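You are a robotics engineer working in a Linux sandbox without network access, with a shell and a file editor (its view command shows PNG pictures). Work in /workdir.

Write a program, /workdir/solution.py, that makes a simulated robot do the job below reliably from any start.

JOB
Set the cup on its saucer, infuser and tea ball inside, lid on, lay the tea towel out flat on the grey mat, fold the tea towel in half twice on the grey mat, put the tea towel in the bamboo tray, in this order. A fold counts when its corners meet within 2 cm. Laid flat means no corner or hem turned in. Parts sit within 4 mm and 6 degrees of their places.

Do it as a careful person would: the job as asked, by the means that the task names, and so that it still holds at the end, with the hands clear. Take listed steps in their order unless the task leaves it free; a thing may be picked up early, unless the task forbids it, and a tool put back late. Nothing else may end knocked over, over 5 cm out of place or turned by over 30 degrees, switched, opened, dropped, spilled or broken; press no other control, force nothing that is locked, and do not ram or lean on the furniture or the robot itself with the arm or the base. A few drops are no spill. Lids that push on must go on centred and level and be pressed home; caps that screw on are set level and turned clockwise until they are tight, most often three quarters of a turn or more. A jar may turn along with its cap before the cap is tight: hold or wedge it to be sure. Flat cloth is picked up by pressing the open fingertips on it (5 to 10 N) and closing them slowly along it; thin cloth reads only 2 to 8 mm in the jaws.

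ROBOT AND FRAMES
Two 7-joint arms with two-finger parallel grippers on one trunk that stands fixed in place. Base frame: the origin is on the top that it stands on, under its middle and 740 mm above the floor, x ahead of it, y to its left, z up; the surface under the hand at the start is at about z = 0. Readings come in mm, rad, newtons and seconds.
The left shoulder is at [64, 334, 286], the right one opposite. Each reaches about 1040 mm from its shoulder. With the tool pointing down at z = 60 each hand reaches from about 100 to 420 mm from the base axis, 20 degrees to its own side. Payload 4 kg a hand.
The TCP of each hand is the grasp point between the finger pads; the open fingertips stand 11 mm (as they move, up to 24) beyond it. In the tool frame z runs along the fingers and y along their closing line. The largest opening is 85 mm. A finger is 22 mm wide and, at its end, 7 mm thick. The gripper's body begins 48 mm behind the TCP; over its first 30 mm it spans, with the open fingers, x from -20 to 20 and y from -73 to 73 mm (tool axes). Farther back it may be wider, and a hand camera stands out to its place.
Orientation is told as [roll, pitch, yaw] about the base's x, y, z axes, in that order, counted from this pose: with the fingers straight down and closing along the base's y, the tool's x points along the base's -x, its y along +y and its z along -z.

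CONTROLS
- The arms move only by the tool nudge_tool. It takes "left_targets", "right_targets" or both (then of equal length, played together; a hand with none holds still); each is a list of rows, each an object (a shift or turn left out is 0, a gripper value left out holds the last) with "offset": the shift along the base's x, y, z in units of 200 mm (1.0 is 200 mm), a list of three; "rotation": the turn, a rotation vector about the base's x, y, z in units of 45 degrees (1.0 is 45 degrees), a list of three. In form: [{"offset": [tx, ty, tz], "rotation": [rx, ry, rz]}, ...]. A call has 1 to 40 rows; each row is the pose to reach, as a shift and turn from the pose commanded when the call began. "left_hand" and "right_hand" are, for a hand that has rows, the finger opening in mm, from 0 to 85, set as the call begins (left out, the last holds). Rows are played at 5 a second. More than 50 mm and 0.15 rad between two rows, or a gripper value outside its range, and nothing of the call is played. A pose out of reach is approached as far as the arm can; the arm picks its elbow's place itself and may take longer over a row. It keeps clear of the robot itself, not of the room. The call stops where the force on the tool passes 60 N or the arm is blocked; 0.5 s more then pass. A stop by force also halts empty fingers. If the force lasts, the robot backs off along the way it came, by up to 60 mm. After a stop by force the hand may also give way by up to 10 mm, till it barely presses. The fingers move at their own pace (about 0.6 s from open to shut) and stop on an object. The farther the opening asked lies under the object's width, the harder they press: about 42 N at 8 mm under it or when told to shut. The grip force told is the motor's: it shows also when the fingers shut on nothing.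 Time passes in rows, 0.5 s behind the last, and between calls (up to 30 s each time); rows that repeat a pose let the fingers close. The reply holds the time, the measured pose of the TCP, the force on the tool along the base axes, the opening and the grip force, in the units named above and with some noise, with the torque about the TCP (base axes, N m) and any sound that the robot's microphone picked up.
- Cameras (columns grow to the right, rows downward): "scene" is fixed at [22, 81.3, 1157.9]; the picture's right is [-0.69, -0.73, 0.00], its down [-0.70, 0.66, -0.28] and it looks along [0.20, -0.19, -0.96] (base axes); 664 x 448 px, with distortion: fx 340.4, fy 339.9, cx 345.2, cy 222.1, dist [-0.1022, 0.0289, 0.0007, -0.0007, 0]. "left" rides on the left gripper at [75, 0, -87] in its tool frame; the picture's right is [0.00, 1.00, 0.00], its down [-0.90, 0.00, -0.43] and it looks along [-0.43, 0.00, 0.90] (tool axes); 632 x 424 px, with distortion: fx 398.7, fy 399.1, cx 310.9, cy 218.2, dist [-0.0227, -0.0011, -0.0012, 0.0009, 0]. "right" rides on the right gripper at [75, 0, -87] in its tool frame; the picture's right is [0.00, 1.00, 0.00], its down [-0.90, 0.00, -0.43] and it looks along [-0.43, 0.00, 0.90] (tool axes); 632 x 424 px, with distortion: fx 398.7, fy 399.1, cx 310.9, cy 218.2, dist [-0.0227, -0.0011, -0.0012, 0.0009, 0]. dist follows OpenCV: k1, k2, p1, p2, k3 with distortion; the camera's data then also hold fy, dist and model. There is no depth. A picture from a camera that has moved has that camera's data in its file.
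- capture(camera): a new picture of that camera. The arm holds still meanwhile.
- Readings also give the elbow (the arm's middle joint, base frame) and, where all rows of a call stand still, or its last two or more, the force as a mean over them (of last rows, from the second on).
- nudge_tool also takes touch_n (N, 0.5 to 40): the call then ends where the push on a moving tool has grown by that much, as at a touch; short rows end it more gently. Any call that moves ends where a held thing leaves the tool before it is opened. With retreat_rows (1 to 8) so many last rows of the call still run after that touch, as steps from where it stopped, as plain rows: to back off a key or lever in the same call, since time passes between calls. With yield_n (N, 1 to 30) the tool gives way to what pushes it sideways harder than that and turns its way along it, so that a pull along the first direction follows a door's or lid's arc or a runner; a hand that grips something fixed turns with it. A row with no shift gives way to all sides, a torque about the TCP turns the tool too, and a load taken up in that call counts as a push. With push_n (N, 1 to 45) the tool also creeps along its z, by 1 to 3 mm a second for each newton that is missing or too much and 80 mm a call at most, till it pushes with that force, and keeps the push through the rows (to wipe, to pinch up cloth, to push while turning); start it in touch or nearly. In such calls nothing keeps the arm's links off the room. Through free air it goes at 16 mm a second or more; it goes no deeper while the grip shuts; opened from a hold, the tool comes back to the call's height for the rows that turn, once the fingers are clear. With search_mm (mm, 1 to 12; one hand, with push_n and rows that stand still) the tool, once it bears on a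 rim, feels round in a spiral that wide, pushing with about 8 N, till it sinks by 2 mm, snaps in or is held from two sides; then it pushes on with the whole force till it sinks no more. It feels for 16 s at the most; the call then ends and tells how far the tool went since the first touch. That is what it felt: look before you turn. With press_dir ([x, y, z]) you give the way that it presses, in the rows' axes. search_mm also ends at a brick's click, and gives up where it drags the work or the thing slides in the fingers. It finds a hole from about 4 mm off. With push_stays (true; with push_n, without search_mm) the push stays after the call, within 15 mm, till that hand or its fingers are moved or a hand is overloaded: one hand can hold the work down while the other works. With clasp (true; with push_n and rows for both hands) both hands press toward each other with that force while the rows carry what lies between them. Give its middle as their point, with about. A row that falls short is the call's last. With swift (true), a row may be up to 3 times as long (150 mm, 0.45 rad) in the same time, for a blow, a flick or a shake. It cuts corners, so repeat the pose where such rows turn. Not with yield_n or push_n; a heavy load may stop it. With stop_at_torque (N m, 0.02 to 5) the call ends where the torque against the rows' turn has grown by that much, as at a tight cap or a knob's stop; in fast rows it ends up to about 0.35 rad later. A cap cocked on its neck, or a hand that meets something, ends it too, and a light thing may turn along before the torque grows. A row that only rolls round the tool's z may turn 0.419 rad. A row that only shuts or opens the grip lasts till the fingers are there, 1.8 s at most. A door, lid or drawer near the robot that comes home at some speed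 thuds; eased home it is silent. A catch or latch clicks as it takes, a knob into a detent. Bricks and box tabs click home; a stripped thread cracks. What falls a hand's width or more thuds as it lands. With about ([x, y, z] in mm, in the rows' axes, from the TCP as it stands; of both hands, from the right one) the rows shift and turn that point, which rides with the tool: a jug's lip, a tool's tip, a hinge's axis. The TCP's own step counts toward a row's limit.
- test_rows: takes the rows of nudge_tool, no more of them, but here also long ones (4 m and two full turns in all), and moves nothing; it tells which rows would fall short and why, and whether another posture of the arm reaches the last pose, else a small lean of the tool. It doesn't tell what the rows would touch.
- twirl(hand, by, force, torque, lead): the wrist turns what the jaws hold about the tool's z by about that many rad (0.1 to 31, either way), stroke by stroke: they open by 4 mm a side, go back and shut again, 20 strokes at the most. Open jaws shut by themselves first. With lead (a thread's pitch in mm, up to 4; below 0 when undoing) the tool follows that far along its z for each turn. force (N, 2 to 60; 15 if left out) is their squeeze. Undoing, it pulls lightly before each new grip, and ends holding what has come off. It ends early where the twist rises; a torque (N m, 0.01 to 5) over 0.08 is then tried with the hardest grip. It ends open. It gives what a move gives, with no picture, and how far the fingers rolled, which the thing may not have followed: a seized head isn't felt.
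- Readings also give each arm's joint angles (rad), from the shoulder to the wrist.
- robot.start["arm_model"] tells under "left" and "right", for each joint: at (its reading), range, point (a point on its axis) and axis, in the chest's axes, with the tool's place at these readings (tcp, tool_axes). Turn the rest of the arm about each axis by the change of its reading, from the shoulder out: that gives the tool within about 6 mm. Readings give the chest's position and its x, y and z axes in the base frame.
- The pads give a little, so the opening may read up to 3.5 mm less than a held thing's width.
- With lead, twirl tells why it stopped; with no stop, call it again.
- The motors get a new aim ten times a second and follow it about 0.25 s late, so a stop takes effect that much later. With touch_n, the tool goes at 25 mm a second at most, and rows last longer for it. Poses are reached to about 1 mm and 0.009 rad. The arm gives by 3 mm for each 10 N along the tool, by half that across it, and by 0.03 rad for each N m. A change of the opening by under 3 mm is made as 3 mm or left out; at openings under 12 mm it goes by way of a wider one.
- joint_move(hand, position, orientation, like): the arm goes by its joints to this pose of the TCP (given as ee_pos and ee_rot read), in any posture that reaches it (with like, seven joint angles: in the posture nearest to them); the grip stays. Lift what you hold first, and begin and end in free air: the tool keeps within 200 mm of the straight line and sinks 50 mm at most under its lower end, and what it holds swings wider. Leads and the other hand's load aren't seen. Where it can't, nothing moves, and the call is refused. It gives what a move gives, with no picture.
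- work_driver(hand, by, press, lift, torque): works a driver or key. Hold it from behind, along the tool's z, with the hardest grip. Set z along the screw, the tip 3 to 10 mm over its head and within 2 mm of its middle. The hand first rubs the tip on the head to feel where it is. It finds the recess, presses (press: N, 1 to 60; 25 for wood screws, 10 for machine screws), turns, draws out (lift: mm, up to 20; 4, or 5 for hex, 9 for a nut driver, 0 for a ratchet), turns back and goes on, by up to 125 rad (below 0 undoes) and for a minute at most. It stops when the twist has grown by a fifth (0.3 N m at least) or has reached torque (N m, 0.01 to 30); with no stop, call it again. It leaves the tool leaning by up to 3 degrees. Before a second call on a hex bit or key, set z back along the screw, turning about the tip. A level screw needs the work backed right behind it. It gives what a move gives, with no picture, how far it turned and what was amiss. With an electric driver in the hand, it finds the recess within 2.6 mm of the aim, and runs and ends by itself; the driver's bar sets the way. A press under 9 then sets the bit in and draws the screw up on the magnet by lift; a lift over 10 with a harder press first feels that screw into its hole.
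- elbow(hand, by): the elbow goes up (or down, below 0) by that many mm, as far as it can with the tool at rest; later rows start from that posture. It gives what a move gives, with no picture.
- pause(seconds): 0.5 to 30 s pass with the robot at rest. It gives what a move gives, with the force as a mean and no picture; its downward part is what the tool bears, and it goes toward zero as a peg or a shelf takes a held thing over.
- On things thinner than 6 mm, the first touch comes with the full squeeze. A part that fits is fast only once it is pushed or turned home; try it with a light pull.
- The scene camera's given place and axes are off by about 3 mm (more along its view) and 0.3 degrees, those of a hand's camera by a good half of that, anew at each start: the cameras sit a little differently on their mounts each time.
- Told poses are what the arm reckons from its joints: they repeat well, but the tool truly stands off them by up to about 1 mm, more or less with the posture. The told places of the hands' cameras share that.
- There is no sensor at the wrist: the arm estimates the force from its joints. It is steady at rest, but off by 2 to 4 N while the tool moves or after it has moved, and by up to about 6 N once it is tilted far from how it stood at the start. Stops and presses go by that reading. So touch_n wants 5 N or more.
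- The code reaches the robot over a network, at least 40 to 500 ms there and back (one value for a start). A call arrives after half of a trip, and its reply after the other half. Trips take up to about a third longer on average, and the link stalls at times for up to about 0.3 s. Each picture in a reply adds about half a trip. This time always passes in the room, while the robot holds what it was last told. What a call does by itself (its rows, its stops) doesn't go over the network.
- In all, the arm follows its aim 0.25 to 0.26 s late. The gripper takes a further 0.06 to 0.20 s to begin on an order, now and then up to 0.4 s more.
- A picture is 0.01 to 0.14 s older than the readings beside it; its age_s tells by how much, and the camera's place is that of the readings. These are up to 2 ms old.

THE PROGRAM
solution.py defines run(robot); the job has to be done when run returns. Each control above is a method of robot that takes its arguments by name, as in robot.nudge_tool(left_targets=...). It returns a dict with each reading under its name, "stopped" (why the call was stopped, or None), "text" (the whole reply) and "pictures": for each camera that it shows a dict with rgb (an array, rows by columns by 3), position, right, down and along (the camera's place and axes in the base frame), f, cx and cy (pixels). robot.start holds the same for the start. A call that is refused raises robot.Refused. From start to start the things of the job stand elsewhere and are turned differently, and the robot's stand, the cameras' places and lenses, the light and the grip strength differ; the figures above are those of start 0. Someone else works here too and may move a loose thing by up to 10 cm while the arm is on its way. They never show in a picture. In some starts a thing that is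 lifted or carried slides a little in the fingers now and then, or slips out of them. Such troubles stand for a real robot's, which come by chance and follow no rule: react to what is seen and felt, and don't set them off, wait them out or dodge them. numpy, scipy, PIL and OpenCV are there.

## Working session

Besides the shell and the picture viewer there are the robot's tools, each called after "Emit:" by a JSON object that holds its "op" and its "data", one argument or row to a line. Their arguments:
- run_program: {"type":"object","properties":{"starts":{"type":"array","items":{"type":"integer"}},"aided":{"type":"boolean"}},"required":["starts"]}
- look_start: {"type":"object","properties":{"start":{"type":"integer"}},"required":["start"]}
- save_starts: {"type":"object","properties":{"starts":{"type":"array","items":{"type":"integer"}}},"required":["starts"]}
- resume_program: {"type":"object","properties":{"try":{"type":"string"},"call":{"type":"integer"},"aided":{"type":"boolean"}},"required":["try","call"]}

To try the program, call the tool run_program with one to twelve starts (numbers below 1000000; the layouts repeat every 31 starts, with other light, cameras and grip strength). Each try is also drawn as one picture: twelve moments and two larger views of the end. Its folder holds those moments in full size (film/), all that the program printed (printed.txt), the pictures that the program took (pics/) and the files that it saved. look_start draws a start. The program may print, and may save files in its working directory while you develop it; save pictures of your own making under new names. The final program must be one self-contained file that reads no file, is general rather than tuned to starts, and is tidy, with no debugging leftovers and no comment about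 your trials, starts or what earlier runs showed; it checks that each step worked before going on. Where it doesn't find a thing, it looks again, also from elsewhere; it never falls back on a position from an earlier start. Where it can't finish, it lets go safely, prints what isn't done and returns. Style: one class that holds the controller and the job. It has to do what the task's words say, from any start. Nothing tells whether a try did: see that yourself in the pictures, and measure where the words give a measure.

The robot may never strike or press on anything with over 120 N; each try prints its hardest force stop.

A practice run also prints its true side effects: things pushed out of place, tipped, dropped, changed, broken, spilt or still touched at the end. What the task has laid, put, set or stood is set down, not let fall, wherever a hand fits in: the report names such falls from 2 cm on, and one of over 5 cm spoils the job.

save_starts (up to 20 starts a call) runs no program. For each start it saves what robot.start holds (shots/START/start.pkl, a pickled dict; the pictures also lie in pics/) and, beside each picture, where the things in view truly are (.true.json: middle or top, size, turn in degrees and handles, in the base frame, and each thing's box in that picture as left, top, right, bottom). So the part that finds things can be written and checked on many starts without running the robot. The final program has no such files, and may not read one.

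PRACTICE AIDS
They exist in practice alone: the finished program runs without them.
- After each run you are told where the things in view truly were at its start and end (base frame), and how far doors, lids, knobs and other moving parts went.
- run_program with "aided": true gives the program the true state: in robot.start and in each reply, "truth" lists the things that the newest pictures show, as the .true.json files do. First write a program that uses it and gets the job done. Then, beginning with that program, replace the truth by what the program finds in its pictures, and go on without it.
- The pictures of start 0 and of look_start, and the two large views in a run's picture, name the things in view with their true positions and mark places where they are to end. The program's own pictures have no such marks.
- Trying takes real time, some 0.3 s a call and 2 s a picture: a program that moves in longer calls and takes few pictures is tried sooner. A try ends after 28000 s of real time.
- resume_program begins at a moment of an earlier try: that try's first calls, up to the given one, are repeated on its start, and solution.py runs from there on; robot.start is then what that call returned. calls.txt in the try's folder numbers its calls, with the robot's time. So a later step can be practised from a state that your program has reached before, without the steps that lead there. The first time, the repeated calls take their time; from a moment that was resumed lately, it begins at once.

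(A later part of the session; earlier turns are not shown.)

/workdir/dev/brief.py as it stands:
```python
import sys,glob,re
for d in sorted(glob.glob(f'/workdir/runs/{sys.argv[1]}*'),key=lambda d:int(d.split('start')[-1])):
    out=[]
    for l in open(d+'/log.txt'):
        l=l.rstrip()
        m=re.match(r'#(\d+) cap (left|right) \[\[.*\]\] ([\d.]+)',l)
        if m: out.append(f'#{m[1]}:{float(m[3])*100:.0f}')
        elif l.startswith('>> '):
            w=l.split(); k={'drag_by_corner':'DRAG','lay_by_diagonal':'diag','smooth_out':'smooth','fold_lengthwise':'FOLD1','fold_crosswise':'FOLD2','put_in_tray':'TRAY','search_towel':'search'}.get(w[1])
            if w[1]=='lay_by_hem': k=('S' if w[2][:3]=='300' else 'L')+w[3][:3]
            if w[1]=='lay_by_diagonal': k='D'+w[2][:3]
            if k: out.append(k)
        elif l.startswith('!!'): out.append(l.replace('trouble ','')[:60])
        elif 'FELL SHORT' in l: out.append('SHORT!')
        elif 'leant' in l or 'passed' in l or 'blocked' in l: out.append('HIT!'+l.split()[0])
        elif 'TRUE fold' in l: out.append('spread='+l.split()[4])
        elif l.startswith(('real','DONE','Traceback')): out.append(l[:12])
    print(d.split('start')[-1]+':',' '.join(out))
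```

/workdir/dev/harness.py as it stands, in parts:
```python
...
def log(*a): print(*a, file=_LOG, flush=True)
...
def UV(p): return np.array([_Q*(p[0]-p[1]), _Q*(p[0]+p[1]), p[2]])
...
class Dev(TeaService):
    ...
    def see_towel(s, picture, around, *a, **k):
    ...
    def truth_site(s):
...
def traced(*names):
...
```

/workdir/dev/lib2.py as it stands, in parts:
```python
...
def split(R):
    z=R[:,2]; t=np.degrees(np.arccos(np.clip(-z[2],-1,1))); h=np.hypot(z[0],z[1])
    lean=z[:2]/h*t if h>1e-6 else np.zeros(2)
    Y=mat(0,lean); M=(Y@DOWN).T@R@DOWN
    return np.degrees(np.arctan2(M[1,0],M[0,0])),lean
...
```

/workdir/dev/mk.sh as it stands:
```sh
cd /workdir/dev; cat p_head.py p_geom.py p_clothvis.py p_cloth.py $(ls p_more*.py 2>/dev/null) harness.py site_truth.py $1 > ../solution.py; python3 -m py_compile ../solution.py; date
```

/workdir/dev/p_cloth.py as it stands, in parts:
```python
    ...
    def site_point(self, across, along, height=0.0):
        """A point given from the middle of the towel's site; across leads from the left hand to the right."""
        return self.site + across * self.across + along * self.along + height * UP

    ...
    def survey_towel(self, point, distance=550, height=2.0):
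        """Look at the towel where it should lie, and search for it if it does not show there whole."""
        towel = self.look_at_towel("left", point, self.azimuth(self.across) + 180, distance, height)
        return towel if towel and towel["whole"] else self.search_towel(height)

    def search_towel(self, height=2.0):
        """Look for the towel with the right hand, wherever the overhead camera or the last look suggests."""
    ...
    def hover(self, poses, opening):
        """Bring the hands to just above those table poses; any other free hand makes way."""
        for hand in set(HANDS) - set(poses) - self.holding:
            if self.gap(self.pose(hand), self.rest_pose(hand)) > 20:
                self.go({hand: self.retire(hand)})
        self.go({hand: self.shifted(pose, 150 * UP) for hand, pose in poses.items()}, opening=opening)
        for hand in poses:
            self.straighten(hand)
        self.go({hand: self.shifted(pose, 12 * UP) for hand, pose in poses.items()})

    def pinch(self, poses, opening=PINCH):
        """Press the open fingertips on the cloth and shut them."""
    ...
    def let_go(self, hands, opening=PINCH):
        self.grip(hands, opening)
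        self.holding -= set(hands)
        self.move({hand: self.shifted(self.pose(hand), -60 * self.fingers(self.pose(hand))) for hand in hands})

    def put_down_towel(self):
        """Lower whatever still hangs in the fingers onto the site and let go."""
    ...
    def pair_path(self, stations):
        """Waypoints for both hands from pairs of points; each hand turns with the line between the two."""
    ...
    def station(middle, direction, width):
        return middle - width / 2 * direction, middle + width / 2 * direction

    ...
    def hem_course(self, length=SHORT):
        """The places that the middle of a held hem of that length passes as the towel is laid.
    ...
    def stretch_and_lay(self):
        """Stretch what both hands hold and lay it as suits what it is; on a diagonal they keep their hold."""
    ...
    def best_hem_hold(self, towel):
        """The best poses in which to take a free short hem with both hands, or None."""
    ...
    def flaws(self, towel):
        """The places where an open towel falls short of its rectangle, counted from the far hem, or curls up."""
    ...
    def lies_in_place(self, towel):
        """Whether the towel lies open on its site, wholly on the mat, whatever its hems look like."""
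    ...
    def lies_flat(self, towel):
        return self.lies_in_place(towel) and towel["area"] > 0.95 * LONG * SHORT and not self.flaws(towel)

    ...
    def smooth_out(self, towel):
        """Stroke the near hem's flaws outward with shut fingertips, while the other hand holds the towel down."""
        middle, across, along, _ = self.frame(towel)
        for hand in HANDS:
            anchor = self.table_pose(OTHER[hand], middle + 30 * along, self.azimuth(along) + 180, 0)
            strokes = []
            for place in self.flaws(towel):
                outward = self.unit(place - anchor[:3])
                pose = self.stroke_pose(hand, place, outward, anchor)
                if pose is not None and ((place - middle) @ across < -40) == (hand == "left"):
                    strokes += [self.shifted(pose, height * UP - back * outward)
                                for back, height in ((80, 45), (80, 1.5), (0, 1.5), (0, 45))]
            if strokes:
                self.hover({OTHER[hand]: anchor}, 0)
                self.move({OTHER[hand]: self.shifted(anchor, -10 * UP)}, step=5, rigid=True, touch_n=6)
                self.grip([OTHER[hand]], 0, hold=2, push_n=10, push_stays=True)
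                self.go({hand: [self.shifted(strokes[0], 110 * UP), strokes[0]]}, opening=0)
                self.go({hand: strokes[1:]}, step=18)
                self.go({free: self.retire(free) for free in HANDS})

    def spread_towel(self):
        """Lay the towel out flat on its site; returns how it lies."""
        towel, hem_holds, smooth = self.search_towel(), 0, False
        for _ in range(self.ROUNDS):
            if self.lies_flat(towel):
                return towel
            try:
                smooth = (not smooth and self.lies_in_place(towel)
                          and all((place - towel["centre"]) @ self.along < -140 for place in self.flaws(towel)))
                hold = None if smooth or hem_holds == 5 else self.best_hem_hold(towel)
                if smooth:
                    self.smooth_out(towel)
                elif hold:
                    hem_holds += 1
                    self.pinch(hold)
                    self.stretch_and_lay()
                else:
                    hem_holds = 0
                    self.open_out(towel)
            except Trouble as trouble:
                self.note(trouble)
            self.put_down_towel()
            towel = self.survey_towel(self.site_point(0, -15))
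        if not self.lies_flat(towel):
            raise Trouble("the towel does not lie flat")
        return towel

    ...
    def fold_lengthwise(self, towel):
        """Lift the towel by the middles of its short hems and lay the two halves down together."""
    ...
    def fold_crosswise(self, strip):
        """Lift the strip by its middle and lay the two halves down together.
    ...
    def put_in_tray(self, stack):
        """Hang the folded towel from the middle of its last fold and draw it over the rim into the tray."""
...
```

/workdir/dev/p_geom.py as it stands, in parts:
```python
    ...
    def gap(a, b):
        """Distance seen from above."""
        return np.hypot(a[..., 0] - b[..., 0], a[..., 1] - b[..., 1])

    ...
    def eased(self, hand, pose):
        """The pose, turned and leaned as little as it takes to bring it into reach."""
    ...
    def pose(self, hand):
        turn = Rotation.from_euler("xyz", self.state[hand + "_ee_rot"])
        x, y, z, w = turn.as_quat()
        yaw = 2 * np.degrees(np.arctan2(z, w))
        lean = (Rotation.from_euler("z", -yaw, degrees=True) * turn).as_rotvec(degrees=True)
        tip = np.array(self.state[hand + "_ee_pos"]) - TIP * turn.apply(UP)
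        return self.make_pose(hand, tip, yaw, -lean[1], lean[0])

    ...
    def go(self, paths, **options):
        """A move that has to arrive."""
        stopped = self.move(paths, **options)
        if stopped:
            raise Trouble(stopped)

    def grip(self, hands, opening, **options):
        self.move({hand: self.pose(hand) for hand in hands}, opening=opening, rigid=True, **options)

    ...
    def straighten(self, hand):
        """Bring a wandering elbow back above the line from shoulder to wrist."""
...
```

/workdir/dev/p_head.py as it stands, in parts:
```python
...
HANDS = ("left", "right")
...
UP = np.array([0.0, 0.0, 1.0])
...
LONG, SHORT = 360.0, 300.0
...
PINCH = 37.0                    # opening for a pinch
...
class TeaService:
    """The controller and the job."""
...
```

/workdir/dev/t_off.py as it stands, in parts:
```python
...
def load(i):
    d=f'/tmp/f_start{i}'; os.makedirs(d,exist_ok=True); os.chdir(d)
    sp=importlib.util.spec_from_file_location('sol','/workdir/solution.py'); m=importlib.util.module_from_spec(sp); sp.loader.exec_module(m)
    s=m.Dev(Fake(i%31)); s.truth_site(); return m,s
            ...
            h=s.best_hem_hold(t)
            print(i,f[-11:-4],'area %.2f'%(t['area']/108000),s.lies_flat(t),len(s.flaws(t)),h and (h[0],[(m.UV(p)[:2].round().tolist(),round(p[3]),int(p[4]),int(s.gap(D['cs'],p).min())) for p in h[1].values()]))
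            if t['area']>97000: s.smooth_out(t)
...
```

```bash
cd /workdir/dev; python3 - <<'E'
s=open('p_cloth.py').read()
def rep(a,b):
    global s
    assert s.count(a)==1,(s.count(a),a); s=s.replace(a,b)
rep('''        for hand in poses:
            self.straighten(hand)
''','''        if "right" in poses:
            self.straighten("right")
''')
rep('''    def spread_towel(self):
        """Lay the towel out flat on its site; returns how it lies."""
        towel, hem_holds, smooth = self.search_towel(), 0, False''','''    def spread_towel(self, towel):
        """Lay the towel out flat on its site; returns how it lies."""
        hem_holds, smooth = 0, False''')
open('p_cloth.py','w').write(s)
s=open('brief.py').read()
rep("""            if w[1]=='lay_by_hem': k=('S' if w[2][:3]=='300' else 'L')+w[3][:3]""","""            if w[1]=='lay_by_hem': k=('S' if float(w[2])<300 else 'L')+w[2][:3]
            if w[1]=='variant': k='('+w[2]+')'""")
rep("""        elif 'TRUE fold' in l""","""        elif 'FLAT? True' in l: out.append('OK')
        elif 'TRUE fold' in l""")
open('brief.py','w').write(s)
E
cat > x1.py <<'E'
def lay_by_hem(s, width):
    v = 'ABCD'[(s.vk) % 4]; s.vk += 1; log('>> variant', v)
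    course = s.hem_course(SHORT if width < SHORT else LONG)
    if v == 'C': course[-1] = course[-1] + 16*UP + 10*s.along
    s.go(s.pair_path([s.station(p, s.across, width-10) for p in course[1:]]), step=38)
    P = {h: s.pose(h) for h in HANDS}
    at = lambda *pl: {h: [s.eased(h, np.r_[(P[h][:3]*[1, 1, 0]+z*UP+a*s.along), P[h][3:]]) for a, z in pl] for h in HANDS}
    if v == 'A' or width > SHORT: return s.let_go(HANDS)
    if v == 'D':
        s.let_go(HANDS); s.go(at((40, 64), (40, 7)), opening=0); s.go(at((-40, 7), (-40, 60)), step=18); return
    s.grip(HANDS, PINCH); s.holding = set()
    s.go(at((0, 7), (-55, 7), (-55, 60)) if v == 'B' else at((-10, 10), (-60, 10), (-60, 60)), step=18)
Dev.lay_by_hem = lay_by_hem
traced('drag_by_corner','stretch_and_lay','pinch','pull_taut','lay_by_diagonal','lay_by_hem','search_towel','smooth_out','fold_lengthwise','fold_crosswise','put_in_tray','second_corner','best_hem_hold')
def experiment(s):
    s.truth_site(); s.ROUNDS=8; s.vk=int(os.getcwd().split('start')[-1])
    try:
        t=s.spread_towel(s.search_towel())
        while s.state['time_s']<230:
            s.pinch(s.best_hem_hold(t)); s.stretch_and_lay(); s.ROUNDS=4; t=s.spread_towel(s.survey_towel(s.site_point(0,-15)))
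        s.put_in_tray(s.fold_crosswise(s.fold_lengthwise(t))); log('DONE'); print('DONE')
    except Trouble as t:
        log('!! end',t); print(t); s.put_down_towel()
E
bash mk.sh x1.py; cat > t_off2.py <<'E'
from t_off import *
for i,calls in ((1,(36,62,82,105,126)),(17,(36,52,77)),(4,(36,84)),(24,(128,)),(30,(36,145)),(12,(65,)),(5,(81,94))):
    m,s=load(i); s.vk=0
    for c in calls:
        D=pickle.load(open(glob.glob(f'/workdir/runs/055_start{i}/v*_{c}.pkl')[0],'rb')); t=m.TeaService.see_towel(s,D['picture'],D['around'])
        h=s.best_hem_hold(t)
        print(i,c,'area %.2f'%(t['area']/108000),s.lies_in_place(t),s.lies_flat(t),[m.UV(p-s.site)[:2].round().astype(int).tolist() for p in s.flaws(t)][:5],h and [(m.UV(p)[:2].round().tolist(),round(p[3]),int(p[4]),int(s.gap(D['cs'],p).min())) for p in h.values()])
        if s.lies_in_place(t): s.smooth_out(t)
    if h:
      for w in (275,275,275,275,330,430):
        s.pull_taut=lambda:w; s.pinch(h); s.stretch_and_lay(); s.put_down_towel()
E
python3 t_off2.py; grep -A14 -m1 smooth_out /tmp/f_start17/log.txt | cut -c1-150;  grep -A2 -m1 lay_by_diag /tmp/f_start30/log.txt | cut -c1-150
```

```text
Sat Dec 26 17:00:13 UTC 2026
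1 36 area 0.86 False False [[-102, -284], [-225, 54], [-33, -259], [36, -234], [105, -208]] [([297.0, -98.0], 211, 15, 28), ([541.0, -40.0], 147, 0, 18)]
1 62 area 0.85 True False [[-145, -258], [-71, -246], [3, -233], [77, -220], [152, -208]] [([205.0, 211.0], 140, 0, 17), ([474.0, 251.0], 144, 0, 19)]
1 82 area 0.95 True False [[-142, -221], [-185, 137]] [([268.0, -68.0], 187, 9, 16), ([535.0, -38.0], 137, 0, 18)]
1 105 area 0.96 False False [[-165, -200], [-216, 156]] None
1 126 area 0.97 True False [[162, -209]] [([256.0, 244.0], 139, 0, 15), ([522.0, 261.0], 138, 0, 21)]
17 36 area 0.81 False False [[-134, -295], [-193, 60], [-62, -283], [-121, 72], [10, -271]] [([205.0, 152.0], 141, 0, 18), ([446.0, 216.0], 151, 0, 19)]
17 52 area 0.95 False False [[-158, -201], [140, -240]] [([228.0, -52.0], 189, 0, 15), ([495.0, -87.0], 166, 6, 16)]
17 77 area 0.95 True False [[-158, -238], [-8, -229], [67, -225], [142, -220]] [([204.0, 234.0], 133, 0, 19), ([475.0, 246.0], 137, 0, 17)]
4 36 area 0.84 False False [[-114, -282], [-204, 67], [-43, -263], [-133, 85], [28, -245]] None
4 84 area 0.94 False False [[-170, -209], [-21, -224], [54, -232], [129, -240], [167, 118]] [([261.0, 259.0], 127, 0, 17), ([527.0, 227.0], 154, -30, 11)]
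24 128 area 0.83 False False [[-151, -224], [-129, 135], [-77, -229], [-2, -233], [72, -238]] [([198.0, -5.0], 115, 0, 17), ([462.0, 2.0], 129, 0, 11)]
30 36 area 0.92 False False [[-138, -260], [158, -251], [148, 109]] [([220.0, 204.0], 137, 0, 22), ([485.0, 218.0], 134, 0, 19)]
30 145 area 0.89 True False [[-156, -229], [-82, -227], [-7, -226], [67, -225], [142, -224]] [([208.0, 240.0], 138, 0, 21), ([476.0, 245.0], 140, 0, 14)]
12 65 area 0.51 False False [[-153, -272], [-139, -183], [-111, -6], [-97, 83], [-46, -289]] None
5 81 area 0.81 False False [[-122, 177], [16, -180], [147, -177], [138, 183]] [([306.0, 287.0], 138, 0, 19), ([521.0, 293.0], 135, 0, 15)]
5 94 area 0.59 False False [[-65, -168], [-63, 192], [80, -169], [129, -169], [130, 191]] None
>> smooth_out
#1 t=5.0  R[697.1 -31.6 300. ] tw180 [-0.  0.] w85.2 F[0 0 0] E[ 390. -120.  685.]
#2 t=11.8  L[347.  109.4 150. ] tw291 [-0.  0.] w2.4 F[0 0 0]
#3 t=13.2  L[347.  109.4  12. ] tw291 [-0.  0.] w2.4 F[0 0 0]
#4 t=15.0  L[347.  109.4 -10. ] tw291 [-0.  0.] w2.4 F[0 0 0]
#5 t=16.4  L[347.  109.4 -10. ] tw291 [-0.  0.] w2.4 F[0 0 0]
#6 t=19.4  R[355.8 -38.7  51. ] tw121 [33.  0.] w2.4 F[0 0 0] E[ 390. -120.  685.]
#7 t=28.2  R[510.6 -93.2   2.1] tw196 [ 3. -0.] w2.4 F[0 0 0] E[ 390. -120.  685.]
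#8 t=29.8  R[ 520.6 -105.7   45.6] tw200 [ 3. -0.] w2.4 F[0 0 0] E[ 390. -120.  685.]
#9 t=33.6  L[127.1 328.4 300. ] tw180 [-0.  0.] w2.4 F[0 0 0] R[697.1 -31.6 300. ] tw180 [-0.  0.] w2.4 F[0 0 0] E[ 390. -120.  685.]
>> pinch
#10 t=36.2  L[203.8 234.  150. ] tw184 [-0.  0.] w37.0 F[0 0 0] R[474.7 245.9 150. ] tw116 [-0.  0.] w37.0 F[0 0 0] E[ 390. -120.  685.]
#11 t=37.6  L[203.8 234.   12. ] tw184 [-0.  0.] w37.0 F[0 0 0] R[474.7 245.9  12. ] tw116 [-0.  0.] w37.0 F[0 0 0] E[ 390. -120.  685.]
#12 t=39.4  L[203.8 234.  -10. ] tw184 [-0.  0.] w37.0 F[0 0 0]
#13 t=40.6  L[203.8 234.  -10. ] tw184 [-0.  0.] w2.4 F[0 0 0]
>> lay_by_diagonal 430
#69 t=154.2  L[238.3  -0.8   8. ] tw215 [-0.  0.] w2.4 F[0 0 0] R[623.3  -0.8   8. ] tw156 [-0.  0.] w2.4 F[0 0 0] E[ 375. -108.  686.]
#70 t=155.2  R[623.3  -0.8   8. ] tw156 [-0.  0.] w37.0 F[0 0 0] E[ 375. -108.  686.]
```

```bash
cd /workdir/dev; sed -i 's/middle + 30 \* along, self.azimuth(along) + 180, 0)/middle + 30 * along, self.azimuth(along) + 135, 0)/' p_cloth.py; bash mk.sh x1.py
```

```text
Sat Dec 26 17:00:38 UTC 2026
```

Emit:
{"op": "run_program", "data": {
  "starts": [3,8,11,13,14,16,18,21,24,27,29,30],
  "aided": true
}}

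```text
start 3: the program ran to its end; ended at 386 s after 175 calls; force stops 0; side effects: none; picture: runs/056_start3/film.png
truly, at the start (base frame, mm): wooden saucer middle [113.0, -109.0, 8.0], turned -88.0 degrees; tall tea cup middle [202.0, 17.0, 39.0], turned 46.0 degrees; tea infuser middle [136.0, 81.0, 29.0], turned 46.0 degrees; tea ball middle [202.0, 150.0, 16.0], turned 46.0 degrees; tea cup lid middle [268.0, 86.0, 19.0], turned 46.0 degrees; tea towel middle [502.0, -641.0, 18.0], its own corners [[600.0, -746.0, 1.0], [485.0, -674.0, 5.0], [484.0, -491.0, 1.0], [378.0, -657.0, 1.0]], 26% lying open; grey mat top [300.0, -223.0, 0.0], turned 135.0 degrees; towel basket top [638.0, -355.0, 4.0], turned 137.0 degrees; bamboo tray middle [638.0, -355.0, 14.0], turned 137.0 degrees
truly, at the end (base frame, mm): wooden saucer middle [113.0, -109.0, 8.0], turned -88.0 degrees; tall tea cup middle [202.0, 17.0, 39.0], turned 46.0 degrees; tea infuser middle [136.0, 81.0, 29.0], turned 46.0 degrees; tea ball middle [202.0, 150.0, 16.0], turned 46.0 degrees; tea cup lid middle [268.0, 86.0, 19.0], turned 46.0 degrees; tea towel middle [345.0, -181.0, 4.0], its own corners [[199.0, -168.0, 43.0], [372.0, -371.0, 11.0], [567.0, -130.0, 1.0], [343.0, -26.0, 5.0]], 81% lying open; grey mat top [300.0, -223.0, 0.0], turned 135.0 degrees; towel basket top [638.0, -356.0, 4.0], turned 138.0 degrees; bamboo tray middle [638.0, -356.0, 14.0], turned 138.0 degrees
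the towel does not lie flat

start 8: the program ran to its end; ended at 562 s after 238 calls; force stops 0; side effects: none; picture: runs/056_start8/film.png
truly, at the start (base frame, mm): wooden saucer middle [105.0, -124.0, 8.0], turned 140.0 degrees; tall tea cup middle [158.0, 24.0, 39.0], turned 37.0 degrees; tea infuser middle [103.0, 97.0, 29.0], turned 37.0 degrees; tea ball middle [179.0, 154.0, 16.0], turned 37.0 degrees; tea cup lid middle [234.0, 81.0, 19.0], turned 37.0 degrees; tea towel middle [524.0, -594.0, 19.0], its own corners [[599.0, -714.0, 1.0], [497.0, -608.0, 1.0], [477.0, -455.0, 2.0], [502.0, -648.0, 23.0]], 21% lying open; grey mat top [301.0, -223.0, 0.0], turned 135.0 degrees; towel basket top [629.0, -343.0, 4.0], turned 136.0 degrees; bamboo tray middle [629.0, -343.0, 14.0], turned 136.0 degrees; black tray middle [167.0, 87.0, 7.0], turned 127.0 degrees
truly, at the end (base frame, mm): wooden saucer middle [105.0, -124.0, 8.0], turned 140.0 degrees; tall tea cup middle [158.0, 24.0, 39.0], turned 37.0 degrees; tea infuser middle [103.0, 97.0, 29.0], turned 37.0 degrees; tea ball middle [179.0, 154.0, 16.0], turned 37.0 degrees; tea cup lid middle [234.0, 81.0, 19.0], turned 37.0 degrees; tea towel middle [373.0, -258.0, 8.0], its own corners [[453.0, -424.0, 31.0], [577.0, -239.0, 20.0], [394.0, -174.0, 2.0], [222.0, -218.0, 31.0]], 67% lying open; grey mat top [301.0, -223.0, 0.0], turned 135.0 degrees; towel basket top [629.0, -343.0, 4.0], turned 136.0 degrees; black tray middle [167.0, 87.0, 7.0], turned 127.0 degrees
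the towel does not lie flat

start 11: the program ran to its end; ended at 299 s after 143 calls; force stops 0; side effects: none; picture: runs/056_start11/film.png
truly, at the start (base frame, mm): wooden saucer middle [98.0, -115.0, 8.0], turned -167.0 degrees; tall tea cup middle [165.0, 36.0, 39.0], turned 34.0 degrees; tea infuser middle [113.0, 112.0, 29.0], turned 34.0 degrees; tea ball middle [192.0, 166.0, 16.0], turned 34.0 degrees; tea cup lid middle [244.0, 89.0, 19.0], turned 34.0 degrees; tea towel middle [516.0, -648.0, 22.0], its own corners [[621.0, -726.0, 14.0], [526.0, -642.0, 1.0], [460.0, -527.0, 1.0], [509.0, -675.0, 39.0]], 22% lying open; grey mat top [300.0, -223.0, 0.0], turned 135.0 degrees; towel basket top [640.0, -361.0, 4.0], turned 133.0 degrees; black tray middle [177.0, 99.0, 7.0], turned 124.0 degrees; bamboo tray middle [640.0, -361.0, 14.0], turned 133.0 degrees
truly, at the end (base frame, mm): wooden saucer middle [98.0, -115.0, 8.0], turned -167.0 degrees; tall tea cup middle [165.0, 36.0, 39.0], turned 34.0 degrees; tea infuser middle [113.0, 112.0, 29.0], turned 34.0 degrees; tea ball middle [192.0, 166.0, 16.0], turned 34.0 degrees; tea cup lid middle [244.0, 89.0, 19.0], turned 34.0 degrees; tea towel middle [356.0, -186.0, 2.0], its own corners [[365.0, 47.0, 2.0], [583.0, -153.0, 1.0], [354.0, -410.0, 17.0], [132.0, -213.0, 15.0]], 99% lying open; grey mat top [300.0, -223.0, 0.0], turned 135.0 degrees; towel basket top [640.0, -365.0, 4.0], turned 134.0 degrees; bamboo tray middle [640.0, -365.0, 14.0], turned 134.0 degrees
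the towel does not lie flat

start 13: the program ran to its end; ended at 520 s after 210 calls; force stops 0; side effects: none; picture: runs/056_start13/film.png
truly, at the start (base frame, mm): wooden saucer middle [78.0, -138.0, 8.0], turned -87.0 degrees; tall tea cup middle [176.0, 10.0, 39.0], turned 41.0 degrees; tea infuser middle [116.0, 79.0, 29.0], turned 41.0 degrees; tea ball middle [188.0, 141.0, 16.0], turned 41.0 degrees; tea cup lid middle [248.0, 72.0, 19.0], turned 41.0 degrees; tea towel middle [516.0, -663.0, 18.0], its own corners [[605.0, -746.0, 1.0], [495.0, -689.0, 1.0], [435.0, -530.0, 1.0], [533.0, -695.0, 40.0]], 20% lying open; grey mat top [300.0, -223.0, 0.0], turned 135.0 degrees; towel basket top [615.0, -347.0, 4.0], turned 135.0 degrees; bamboo tray middle [615.0, -347.0, 14.0], turned 135.0 degrees
truly, at the end (base frame, mm): wooden saucer middle [78.0, -138.0, 8.0], turned -87.0 degrees; tall tea cup middle [176.0, 10.0, 39.0], turned 41.0 degrees; tea infuser middle [116.0, 79.0, 29.0], turned 41.0 degrees; tea ball middle [188.0, 141.0, 16.0], turned 41.0 degrees; tea cup lid middle [248.0, 72.0, 19.0], turned 41.0 degrees; tea towel middle [341.0, -177.0, 2.0], its own corners [[326.0, -402.0, 11.0], [136.0, -211.0, 3.0], [349.0, 44.0, 16.0], [555.0, -148.0, 18.0]], 97% lying open; grey mat top [300.0, -223.0, 0.0], turned 135.0 degrees; towel basket top [615.0, -347.0, 4.0], turned 135.0 degrees; bamboo tray middle [615.0, -347.0, 14.0], turned 135.0 degrees
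the towel does not lie flat

start 14: the program ran to its end; ended at 267 s after 115 calls; force stops 0; side effects: none; picture: runs/056_start14/film.png
truly, at the start (base frame, mm): wooden saucer middle [84.0, -143.0, 8.0], turned 170.0 degrees; tall tea cup middle [173.0, 40.0, 39.0], turned 45.0 degrees; tea infuser middle [108.0, 105.0, 29.0], turned 45.0 degrees; tea ball middle [176.0, 172.0, 16.0], turned 45.0 degrees; tea cup lid middle [241.0, 107.0, 19.0], turned 45.0 degrees; tea towel middle [516.0, -639.0, 16.0], its own corners [[584.0, -740.0, 1.0], [527.0, -654.0, 1.0], [444.0, -512.0, 1.0], [581.0, -571.0, 1.0]], 24% lying open; grey mat top [300.0, -223.0, 0.0], turned 135.0 degrees; towel basket top [615.0, -347.0, 4.0], turned 135.0 degrees; bamboo tray middle [615.0, -347.0, 14.0], turned 135.0 degrees
truly, at the end (base frame, mm): wooden saucer middle [84.0, -143.0, 8.0], turned 170.0 degrees; tall tea cup middle [173.0, 40.0, 39.0], turned 45.0 degrees; tea ball middle [176.0, 172.0, 16.0], turned 45.0 degrees; tea cup lid middle [241.0, 107.0, 19.0], turned 45.0 degrees; tea towel middle [345.0, -175.0, 2.0], its own corners [[337.0, -404.0, 3.0], [123.0, -206.0, 1.0], [351.0, 57.0, 1.0], [568.0, -142.0, 11.0]], 99% lying open; grey mat top [300.0, -223.0, 0.0], turned 135.0 degrees; towel basket top [615.0, -347.0, 4.0], turned 135.0 degrees; bamboo tray middle [615.0, -347.0, 14.0], turned 135.0 degrees
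the towel does not lie flat

start 16: the program ran to its end; ended at 399 s after 170 calls; force stops 0; side effects: none; picture: runs/056_start16/film.png
truly, at the start (base frame, mm): wooden saucer middle [94.0, -77.0, 8.0], turned 126.0 degrees; tall tea cup middle [214.0, 28.0, 39.0], turned 54.0 degrees; tea infuser middle [140.0, 82.0, 29.0], turned 54.0 degrees; tea ball middle [195.0, 159.0, 16.0], turned 54.0 degrees; tea cup lid middle [270.0, 105.0, 19.0], turned 54.0 degrees; tea towel middle [547.0, -657.0, 18.0], its own corners [[628.0, -745.0, 1.0], [547.0, -670.0, 1.0], [457.0, -551.0, 1.0], [465.0, -715.0, 1.0]], 26% lying open; grey mat top [301.0, -223.0, 0.0], turned 135.0 degrees; towel basket top [621.0, -338.0, 4.0], turned 135.0 degrees; bamboo tray middle [621.0, -338.0, 14.0], turned 135.0 degrees; black tray middle [204.0, 91.0, 7.0], turned 144.0 degrees
truly, at the end (base frame, mm): wooden saucer middle [94.0, -77.0, 8.0], turned 126.0 degrees; tall tea cup middle [214.0, 28.0, 39.0], turned 54.0 degrees; tea infuser middle [140.0, 82.0, 29.0], turned 54.0 degrees; tea ball middle [195.0, 159.0, 16.0], turned 54.0 degrees; tea cup lid middle [270.0, 105.0, 19.0], turned 54.0 degrees; tea towel middle [357.0, -291.0, 5.0], its own corners [[154.0, -174.0, 8.0], [429.0, -155.0, 1.0], [487.0, -482.0, 8.0], [468.0, -243.0, 15.0]], 54% lying open; grey mat top [301.0, -223.0, 0.0], turned 135.0 degrees; towel basket top [621.0, -338.0, 4.0], turned 135.0 degrees; black tray middle [204.0, 91.0, 7.0], turned 144.0 degrees
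the towel does not lie flat

start 18: the program ran to its end; ended at 302 s after 160 calls; force stops 0; side effects: none; picture: runs/056_start18/film.png
truly, at the start (base frame, mm): wooden saucer middle [76.0, -134.0, 8.0], turned -114.0 degrees; tall tea cup middle [186.0, 23.0, 39.0], turned 46.0 degrees; tea infuser middle [121.0, 87.0, 29.0], turned 46.0 degrees; tea ball middle [187.0, 155.0, 16.0], turned 46.0 degrees; tea cup lid middle [253.0, 91.0, 19.0], turned 46.0 degrees; tea towel middle [479.0, -577.0, 18.0], its own corners [[527.0, -696.0, 1.0], [475.0, -591.0, 1.0], [412.0, -428.0, 1.0], [569.0, -546.0, 1.0]], 28% lying open; grey mat top [300.0, -223.0, 0.0], turned 135.0 degrees; towel basket top [631.0, -351.0, 4.0], turned 136.0 degrees; bamboo tray middle [631.0, -351.0, 14.0], turned 136.0 degrees
truly, at the end (base frame, mm): wooden saucer middle [76.0, -134.0, 8.0], turned -114.0 degrees; tall tea cup middle [186.0, 23.0, 39.0], turned 46.0 degrees; tea infuser middle [121.0, 87.0, 29.0], turned 46.0 degrees; tea ball middle [187.0, 155.0, 16.0], turned 46.0 degrees; tea cup lid middle [253.0, 91.0, 19.0], turned 46.0 degrees; tea towel middle [364.0, -179.0, 2.0], its own corners [[348.0, -404.0, 14.0], [140.0, -206.0, 3.0], [384.0, 53.0, 1.0], [595.0, -159.0, 1.0]], 98% lying open; grey mat top [300.0, -223.0, 0.0], turned 135.0 degrees; towel basket top [631.0, -351.0, 4.0], turned 136.0 degrees; black tray middle [186.0, 86.0, 7.0], turned 136.0 degrees
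the towel does not lie flat

start 21: the program ran to its end; ended at 364 s after 157 calls; force stops 0; side effects: none; picture: runs/056_start21/film.png
truly, at the start (base frame, mm): wooden saucer middle [111.0, -116.0, 8.0], turned -131.0 degrees; tall tea cup middle [162.0, 50.0, 39.0], turned 44.0 degrees; tea infuser middle [98.0, 116.0, 29.0], turned 44.0 degrees; tea ball middle [166.0, 182.0, 16.0], turned 44.0 degrees; tea cup lid middle [231.0, 116.0, 19.0], turned 44.0 degrees; tea towel middle [492.0, -588.0, 18.0], its own corners [[548.0, -686.0, 1.0], [511.0, -594.0, 1.0], [427.0, -446.0, 1.0], [567.0, -536.0, 1.0]], 24% lying open; grey mat top [300.0, -223.0, 0.0], turned 135.0 degrees; towel basket top [649.0, -377.0, 4.0], turned 133.0 degrees; black tray middle [163.0, 114.0, 7.0], turned 134.0 degrees; bamboo tray middle [649.0, -377.0, 14.0], turned 133.0 degrees
truly, at the end (base frame, mm): wooden saucer middle [111.0, -116.0, 8.0], turned -131.0 degrees; tall tea cup middle [162.0, 50.0, 39.0], turned 44.0 degrees; tea infuser middle [98.0, 116.0, 29.0], turned 44.0 degrees; tea ball middle [166.0, 182.0, 16.0], turned 44.0 degrees; tea cup lid middle [231.0, 116.0, 19.0], turned 44.0 degrees; tea towel middle [378.0, -215.0, 3.0], its own corners [[571.0, -176.0, 1.0], [425.0, -60.0, 1.0], [173.0, -231.0, 2.0], [338.0, -379.0, 2.0]], 83% lying open; grey mat top [300.0, -223.0, 0.0], turned 135.0 degrees; towel basket top [649.0, -377.0, 4.0], turned 133.0 degrees; bamboo tray middle [649.0, -377.0, 14.0], turned 133.0 degrees
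the towel does not lie flat

start 24: the program ran to its end; ended at 452 s after 185 calls; force stops 0; side effects: none; picture: runs/056_start24/film.png
truly, at the start (base frame, mm): wooden saucer middle [113.0, -56.0, 8.0], turned -45.0 degrees; tall tea cup middle [181.0, 75.0, 39.0], turned 44.0 degrees; tea infuser middle [117.0, 141.0, 29.0], turned 44.0 degrees; tea ball middle [186.0, 207.0, 16.0], turned 44.0 degrees; tea cup lid middle [250.0, 141.0, 19.0], turned 44.0 degrees; tea towel middle [510.0, -554.0, 20.0], its own corners [[589.0, -675.0, 1.0], [496.0, -570.0, 1.0], [466.0, -434.0, 1.0], [534.0, -566.0, 44.0]], 19% lying open; grey mat top [301.0, -152.0, 0.0], turned 135.0 degrees; towel basket top [616.0, -257.0, 4.0], turned 133.0 degrees; black tray middle [182.0, 138.0, 7.0], turned 134.0 degrees; bamboo tray middle [616.0, -257.0, 14.0], turned 133.0 degrees
truly, at the end (base frame, mm): wooden saucer middle [113.0, -56.0, 8.0], turned -45.0 degrees; tall tea cup middle [181.0, 75.0, 39.0], turned 44.0 degrees; tea infuser middle [117.0, 141.0, 29.0], turned 44.0 degrees; tea ball middle [186.0, 207.0, 16.0], turned 44.0 degrees; tea cup lid middle [250.0, 141.0, 19.0], turned 44.0 degrees; tea towel middle [366.0, -224.0, 7.0], its own corners [[412.0, -111.0, 4.0], [176.0, -118.0, 1.0], [517.0, -153.0, 17.0], [482.0, -411.0, 1.0]], 54% lying open; grey mat top [301.0, -152.0, 0.0], turned 135.0 degrees; towel basket top [616.0, -257.0, 4.0], turned 133.0 degrees; black tray middle [182.0, 138.0, 7.0], turned 134.0 degrees
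the towel does not lie flat

start 27: the program ran to its end; ended at 345 s after 148 calls; force stops 0; side effects: none; picture: runs/056_start27/film.png
truly, at the start (base frame, mm): wooden saucer middle [84.0, -126.0, 8.0], turned 147.0 degrees; tall tea cup middle [177.0, 30.0, 39.0], turned 40.0 degrees; tea infuser middle [117.0, 100.0, 29.0], turned 40.0 degrees; tea ball middle [190.0, 161.0, 16.0], turned 40.0 degrees; tea cup lid middle [249.0, 91.0, 19.0], turned 40.0 degrees; tea towel middle [528.0, -606.0, 18.0], its own corners [[549.0, -719.0, 11.0], [507.0, -616.0, 1.0], [506.0, -455.0, 1.0], [546.0, -637.0, 24.0]], 23% lying open; grey mat top [301.0, -223.0, 0.0], turned 135.0 degrees; towel basket top [598.0, -321.0, 4.0], turned 132.0 degrees; bamboo tray middle [598.0, -321.0, 14.0], turned 132.0 degrees
truly, at the end (base frame, mm): wooden saucer middle [84.0, -126.0, 8.0], turned 147.0 degrees; tall tea cup middle [177.0, 30.0, 39.0], turned 40.0 degrees; tea infuser middle [117.0, 100.0, 29.0], turned 40.0 degrees; tea ball middle [190.0, 161.0, 16.0], turned 40.0 degrees; tea cup lid middle [249.0, 91.0, 19.0], turned 40.0 degrees; tea towel middle [348.0, -169.0, 2.0], its own corners [[321.0, -396.0, 1.0], [134.0, -183.0, 15.0], [374.0, 62.0, 1.0], [565.0, -160.0, 2.0]], 96% lying open; grey mat top [301.0, -223.0, 0.0], turned 135.0 degrees; towel basket top [602.0, -324.0, 4.0], turned 131.0 degrees; black tray middle [182.0, 93.0, 7.0], turned 130.0 degrees
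the towel does not lie flat

start 29: the program ran to its end; ended at 542 s after 213 calls; force stops 0; side effects: none; picture: runs/056_start29/film.png
truly, at the start (base frame, mm): wooden saucer middle [117.0, -117.0, 8.0], turned -51.0 degrees; tall tea cup middle [201.0, 35.0, 39.0], turned 56.0 degrees; tea infuser middle [125.0, 86.0, 29.0], turned 56.0 degrees; tea ball middle [179.0, 165.0, 16.0], turned 56.0 degrees; tea cup lid middle [255.0, 113.0, 19.0], turned 56.0 degrees; tea towel middle [550.0, -651.0, 19.0], its own corners [[628.0, -769.0, 1.0], [527.0, -683.0, 4.0], [551.0, -486.0, 4.0], [499.0, -698.0, 1.0]], 26% lying open; grey mat top [301.0, -223.0, 0.0], turned 135.0 degrees; towel basket top [608.0, -330.0, 4.0], turned 135.0 degrees; bamboo tray middle [608.0, -330.0, 14.0], turned 135.0 degrees
truly, at the end (base frame, mm): wooden saucer middle [117.0, -117.0, 8.0], turned -51.0 degrees; tall tea cup middle [201.0, 35.0, 39.0], turned 56.0 degrees; tea infuser middle [125.0, 86.0, 29.0], turned 56.0 degrees; tea ball middle [179.0, 165.0, 16.0], turned 56.0 degrees; tea cup lid middle [255.0, 113.0, 19.0], turned 56.0 degrees; tea towel middle [347.0, -281.0, 7.0], its own corners [[472.0, -485.0, 4.0], [442.0, -229.0, 12.0], [179.0, -171.0, 11.0], [415.0, -148.0, 1.0]], 48% lying open; grey mat top [301.0, -223.0, 0.0], turned 135.0 degrees; towel basket top [608.0, -330.0, 4.0], turned 135.0 degrees; black tray middle [189.0, 97.0, 7.0], turned 146.0 degrees
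the towel does not lie flat

start 30: the program ran to its end; ended at 385 s after 177 calls; force stops 0; side effects: none; picture: runs/056_start30/film.png
truly, at the start (base frame, mm): wooden saucer middle [72.0, -138.0, 8.0], turned 92.0 degrees; tall tea cup middle [141.0, 71.0, 39.0], turned 31.0 degrees; tea infuser middle [93.0, 150.0, 29.0], turned 31.0 degrees; tea ball middle [175.0, 199.0, 16.0], turned 31.0 degrees; tea cup lid middle [222.0, 120.0, 19.0], turned 31.0 degrees; tea towel middle [527.0, -610.0, 17.0], its own corners [[578.0, -714.0, 1.0], [507.0, -654.0, 4.0], [507.0, -433.0, 1.0], [470.0, -658.0, 1.0]], 28% lying open; grey mat top [265.0, -187.0, 0.0], turned 135.0 degrees; towel basket top [580.0, -311.0, 4.0], turned 135.0 degrees; bamboo tray middle [580.0, -311.0, 14.0], turned 135.0 degrees
truly, at the end (base frame, mm): wooden saucer middle [72.0, -138.0, 8.0], turned 92.0 degrees; tall tea cup middle [141.0, 71.0, 39.0], turned 31.0 degrees; tea infuser middle [93.0, 150.0, 29.0], turned 31.0 degrees; tea ball middle [175.0, 199.0, 16.0], turned 31.0 degrees; tea cup lid middle [222.0, 120.0, 19.0], turned 31.0 degrees; tea towel middle [348.0, -259.0, 7.0], its own corners [[227.0, -205.0, 2.0], [310.0, -84.0, 1.0], [554.0, -285.0, 10.0], [423.0, -418.0, 17.0]], 73% lying open; grey mat top [265.0, -187.0, 0.0], turned 135.0 degrees; towel basket top [580.0, -311.0, 4.0], turned 135.0 degrees; black tray middle [156.0, 133.0, 7.0], turned 121.0 degrees
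the towel does not lie flat
```

```bash
cd /workdir/dev; python3 brief.py 056 | sed 's/!! end the towel does not lie flat//'; cat > flat.py <<'E'
import sys,glob,re
for d in sorted(glob.glob(f'/workdir/runs/{sys.argv[1]}*'),key=lambda d:int(d.split('start')[-1])):
    last='';n=0
    for l in open(d+'/log.txt'):
        if l.startswith('>> variant'): last+=l.split()[2]
        if l.startswith('>> lay_by_hem'): last=l.split()[2][:3]
        if l.startswith('>> smooth'): last='sm'
        if l.startswith('#'): n=l.split()[0]
        if 'FLAT?' in l and last and float(l.split()[2])>float(sys.argv[2]): print(d.split('start')[-1],n,last,re.sub(r'\s+',' ',l[8:].replace('False','').replace('area','').replace('.]',']').replace('. ',' ').replace(', ',','))[:150]); last=''
E
python3 flat.py 056 0.93
```

```text
3: search #4:26 DRAG #13:51 D448 #25:53 !! the pinch has not caught the towel #37:53 search #41:53 S264 (D) #57:99 search #61:99 smooth #63:99 S273 (A) #77:98 search #81:98 smooth #91:38 search #95:38 DRAG #103:53 D450 #115:53 !! no second corner is in reach #120:55 search #124:55 DRAG #133:55 D464 #145:52 S256 (B) SHORT! !! fell short #157:84 search #161:84 S256 (C) #175:81  real 1331
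8: search #4:21 DRAG #12:27 !! the pinch has not caught the towel #24:28 search #28:28 DRAG #36:33 L336 (A) #48:71 search #52:71 DRAG #60:54 D386 #72:49 !! no second corner is in reach #77:50 search #81:50 DRAG #90:49 D461 #102:50 !! no second corner is in reach #107:52 search #111:52 DRAG #119:39 D461 #131:40 !! no second corner is in reach #136:52 search #140:52 DRAG #148:48 D442 #160:48 !! no second corner is in reach #165:49 search #169:49 DRAG #177:32 D393 #189:47 L308 (B) #201:57 DRAG #210:33 D426 #222:46 L307 (C) #234:67 search #238:67  real 2178
11: search #4:22 DRAG #12:45 D457 #24:53 !! no second corner is in reach #29:54 search #33:54 S266 (D) #49:97 smooth #58:95 S275 (A) #72:96 search #76:96 #78:96 S279 (B) SHORT! !! fell short #92:99 S275 (C) #106:98 search #110:98 #112:98 smooth SHORT! !! fell short #121:98 search #125:98 #127:98 S278 (D) #143:99  real 1010
13: search #4:20 DRAG #12:49 D427 #24:52 S260 (B) SHORT! !! fell short #36:88 search #40:88 S266 (C) #54:98 search #58:98 S274 (D) #75:96 search #79:96 S277 (A) #94:95 search #98:95 !! the towel is not in the fingers #116:34 DRAG #125:52 L329 (B) #137:76 search #141:76 DRAG #150:40 D427 #162:51 SHORT! !! fell short SHORT! #176:29 DRAG #186:57 D428 #198:52 S247 (C) #210:97  real 1869
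14: search #4:24 DRAG #12:35 L312 (C) #24:57 S278 (D) #40:62 L309 (A) #54:81 search #58:81 S265 (B) SHORT! !! fell short #73:98 S271 (C) #87:98 search #91:98 #93:98 S269 (D) #109:99 smooth #111:99 DRAG SHORT! !! fell short #115:99  real 941
16: search #4:26 DRAG #12:50 D442 #24:53 S268 (A) #36:96 search #40:96 S268 (B) #54:98 S275 (C) #68:99 search #72:99 smooth #81:94 S270 (D) #97:98 search #101:98 smooth HIT!#109 !! stopped in row 10 (left hand): the arm was blocked; the c #111:33 DRAG #120:39 D423 #132:46 !! no second corner is in reach #137:46 search #141:46 DRAG #149:44 D446 #161:52 !! no second corner is in reach #166:54 search #170:54  real 1409
18: search #4:28 DRAG #12:46 D452 #24:54 !! no second corner is in reach #29:55 search #33:55 S274 (C) #47:99 search #51:99 #53:99 smooth SHORT! !! fell short SHORT! #62:99 search #66:99 #68:99 S280 (D) #84:99 search #88:99 #90:99 smooth SHORT! !! fell short SHORT! #99:99 search #103:99 #105:99 S277 (A) #119:97 search #123:97 #125:97 smooth SHORT! !! fell short SHORT! #134:97 search #138:97 #140:97 S277 (B) SHORT! !! fell short #154:98 search #158:98 #160:98  real 953
21: search #4:24 DRAG !! the pinch has not caught the towel #13:24 search #17:24 DRAG #25:36 L339 (B) #37:74 search #41:74 DRAG #49:37 D439 #61:46 !! no second corner is in reach #66:47 search #70:47 DRAG #78:50 D380 #90:59 !! no second corner is in reach #95:62 S219 (C) #109:76 S211 (D) #125:83 search #129:83 S224 (A) #143:80 S220 (B) SHORT! !! fell short #157:83  real 1355
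24: search #4:19 DRAG #12:44 L312 (A) #24:37 search #28:37 DRAG #36:37 L344 (B) #48:73 search #52:73 DRAG #61:57 D440 #73:51 !! no second corner is in reach #78:53 search #82:53 DRAG !! the pinch has not caught the towel #91:54 search #95:54 DRAG !! the pinch has not caught the towel #104:53 search #108:53 DRAG #116:58 !! the pinch has not caught the towel #128:59 search #132:59 DRAG #140:60 !! the pinch has not caught the towel #152:61 search #156:61 DRAG #164:59 D445 #176:53 !! no second corner is in reach #181:54 search #185:54  real 1609
27: search #4:23 DRAG #12:36 L322 (D) #24:52 search #28:52 DRAG !! the pinch has not caught the towel #37:55 search #41:55 DRAG !! the pinch has not caught the towel #50:54 search #54:54 DRAG !! the pinch has not caught the towel #63:56 search #67:56 DRAG !! the pinch has not caught the towel #76:57 search #80:57 DRAG #88:58 D439 #100:52 !! the pinch has not caught the towel #112:53 search #116:53 S262 (A) #130:86 S262 (B) #144:96 search #148:96  real 1100
29: search #4:26 DRAG !! the pinch has not caught the towel #14:27 search #18:27 DRAG #26:47 D463 #38:52 !! no second corner is in reach #43:53 search #47:53 !! the pinch has not caught the towel #61:51 search #65:51 DRAG #73:43 !! the pinch has not caught the towel #85:44 search #89:44 DRAG #97:40 !! the pinch has not caught the towel #109:42 search #113:42 DRAG #122:46 D454 #134:52 S244 (B) #146:57 DRAG #156:36 D439 #168:49 S214 (C) SHORT! !! fell short #180:54 search #184:54 DRAG #192:35 D450 #204:47 !! no second corner is in reach #209:48 search #213:48  real 2006
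30: search #4:28 DRAG #12:37 D455 #24:51 L316 (C) #36:90 search #40:90 !! the pinch has not caught the towel #54:91 search #58:91 S245 (D) #74:97 search #78:97 S273 (A) #92:96 search #96:96 S251 (B) #110:99 search #114:99 #116:99 S256 (C) #130:98 search #134:98 #136:98 DRAG #144:47 !! no second corner is in reach #149:48 search #153:48 DRAG #161:55 L315 (D) #173:73 search #177:73  real 1364
3 #61 264D  0.99 0.978 [302 362] [-26 -28] az -43 [[-170,-215]] z [7,2,12,27] sc [1.0,0.9,0.6,0.8] 
3 #63 sm  0.99 0.956 [297 360] [-25 -26] az -42 [[-165,-213],[132,-199]] z [7,2,12,27] sc [0.9,0.9,0.5,0.7] 
3 #81 273A  0.98 0.972 [304 357] [ 5 -2] az -48 [[-154,-177],[149,-190]] z [14,19,1,1] sc [0.8,0.9,0.0,0.4] 
11 #49 266D  0.97 0.932 [295 359] [ 8 -35] az -51 [[-158,-198],[135,-230]] z [6,1,15,16] sc [0.0,0.8,0.9,0.4] 
11 #58 sm  0.95 0.911 [295 361] [ 14 -39] az -51 [[-151,-203],[107,133],[142,-234],[180,125]] z [6,1,12,15] sc [0.6,0.8,0.8,0.4] 
11 #78 275A  0.96 0.932 [298 356] [6 9] az -47 [[-148,-169],[-138,191],[76,-175],[150,-177]] z [14,15,1,1] sc [0.9,0.7,0.0,0.3] 
11 #92 279B  0.99 0.951 [300 356] [-16 -11] az -41 [[-153,-203],[146,-182],[121,177]] z [3,1,17,16] sc [0.7,0.9,0.0,0.3] 
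11 #112 275C  0.98 0.955 [300 358] [10 5] az -48 [[-148,-169]] z [16,18,1,1] sc [0.9,0.8,0.0,0.8] 
11 #127 sm  0.98 0.955 [300 358] [10 5] az -48 [[-149,-168]] z [16,17,1,1] sc [0.9,0.7,0.2,0.8] 
11 #143 278D  0.99 0.957 [301 355] [-10 -8] az -42 [[148,-184],[132,176]] z [2,1,17,15] sc [0.7,0.9,0.7,0.6] 
13 #58 266C  0.98 0.963 [300 361] [-1 9] az -44 [[-147,-175],[-154,186],[152,-169],[145,192]] z [1,1,18,15] sc [0.5,0.0,0.6,0.6] 
13 #79 274D  0.96 0.933 [298 357] [-1 -2] az -48 [[-12,-183],[62,-188],[136,-192],[158,167]] z [1,1,2,10] sc [0.0,0.7,0.9,0.4] 
13 #98 277A  0.95 0.924 [298 353] [ 7 -5] az -50 [[-159,-174],[-10,-188],[64,-195],[138,-202],[171,157]] z [1,1,5,12] sc [0.8,0.6,0.4] 
13 #210 247C  0.97 0.945 [297 358] [-13 -15] az -43 [[-154,-202],[128,170]] z [11,3,16,18] sc [0.6,0.9,0.0,0.8] 
14 #73 265B  0.98 0.949 [297 358] [3 2] az -43 [[-138,-185],[159,-173],[145,187]] z [10,1,1,11] sc [0.3,0.0,0.9,0.2] 
14 #93 271C  0.98 0.968 [300 360] [-0 6] az -45 [[-151,-173],[-149,187],[149,-175]] z [9,15,15,10] sc [0.3,0.8,0.6,0.6] 
14 #109 269D  0.99 0.965 [299 361] [-15 -9] az -41 [[-152,-198]] z [3,1,1,11] sc [0.9,0.8,0.9,0.5] 
14 #111 sm  0.99 0.965 [299 361] [-15 -9] az -41 [[-152,-199]] z [3,1,1,11] sc [0.9,0.8,0.9,0.5] 
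16 #40 268A  0.96 0.933 [296 355] [-0 1] az -47 [[-153,-178],[69,-184],[143,-186],[153,174]] z [15,8,4,13] sc [0.2,0.9,0.0,0.0] 
16 #54 268B  0.98 0.948 [300 353] [ 10 -16] az -50 [[-125,172],[145,-211]] z [1,13,13,17] sc [0.8,0.7,0.8,0.3] 
16 #72 275C  0.99 0.961 [301 358] [10 -4] az -50 [[-155,-172]] z [13,7,1,1] sc [0.7,0.9,0.4,0.8] 
16 #81 sm  0.94 0.902 [297 355] [-20 -23] az -51 [[-168,-9],[-148,169],[-74,161],[34,-213],[147,137]] z [8,2,1,1] sc [0.9,0.5,0.8,0.7] 
16 #101 270D  0.98 0.958 [300 359] [2 1] az -46 [[-150,-178]] z [10,1,1,1] sc [0.8,0.8,0.9,0.0] 
18 #53 274C  0.99 0.951 [300 357] [-3 8] az -43 [[-147,-178],[153,-168]] z [3,7,14,16] sc [0.4,0.9,0.8,0.4] 
18 #68 sm  0.99 0.951 [299 358] [-3 9] az -43 [[-146,-178],[153,-167]] z [3,7,14,16] sc [0.4,0.9,0.8,0.4] 
18 #90 280D  0.99 0.957 [299 356] [-1 1] az -45 [[-150,-181]] z [13,2,1,1] sc [0.7,0.8,0.8,0.6] 
18 #105 sm  0.99 0.957 [298 356] [-0 1] az -45 [[-150,-181]] z [13,3,1,1] sc [0.8,0.9,0.5,0.7] 
18 #125 277A  0.97 0.940 [299 352] [-2 4] az -44 [[-149,-181],[-75,-181],[75,-179],[149,-179]] z [1,12,15,17] sc [0.9,0.8,0.0,0.3] 
18 #140 sm  0.97 0.939 [299 352] [-2 4] az -44 [[-149,-182],[-74,-181],[75,-179],[149,-179]] z [1,12,15,17] sc [0.9,0.8,0.0,0.3] 
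18 #160 277B  0.98 0.959 [300 356] [-1 3] az -45 [[-150,-179],[149,-179]] z [14,3,1,1] sc [0.5,0.8,0.8,0.4] 
27 #148 262B  0.96 0.925 [297 353] [1 1] az -46 [[-152,-179],[-150,-89],[-4,-183],[70,-185],[144,-187],[153,173]] z [1,15,1,2] sc [0.4,0.4,0.8,0.4] 
30 #78 245D  0.97 0.934 [295 360] [-21 -1] az -43 [[-161,-186],[120,185]] z [15,8,10,20] sc [0.7,0.4,0.7,0.4] 
30 #96 273A  0.96 0.911 [295 356] [19 -2] az -51 [[-110,190],[1,-182],[74,-190],[148,-197],[175,72],[184,161]] z [32,4,1,20] sc [0.3,0.0,0.0,0.8,0.0] 
30 #116 251B  0.99 0.940 [296 355] [11 -1] az -46 [[-141,-181],[-134,179],[155,-187],[163,173]] z [15,4,1,21] sc [0.4,0.2,0.0,0.0,0.5] 
30 #136 256C  0.98 0.939 [298 355] [13 5] az -47 [[-142,-173],[-131,187],[156,-182],[167,178]] z [16,3,1,19] sc [0.4,0.1,0.0,0.0,0.4] 
```

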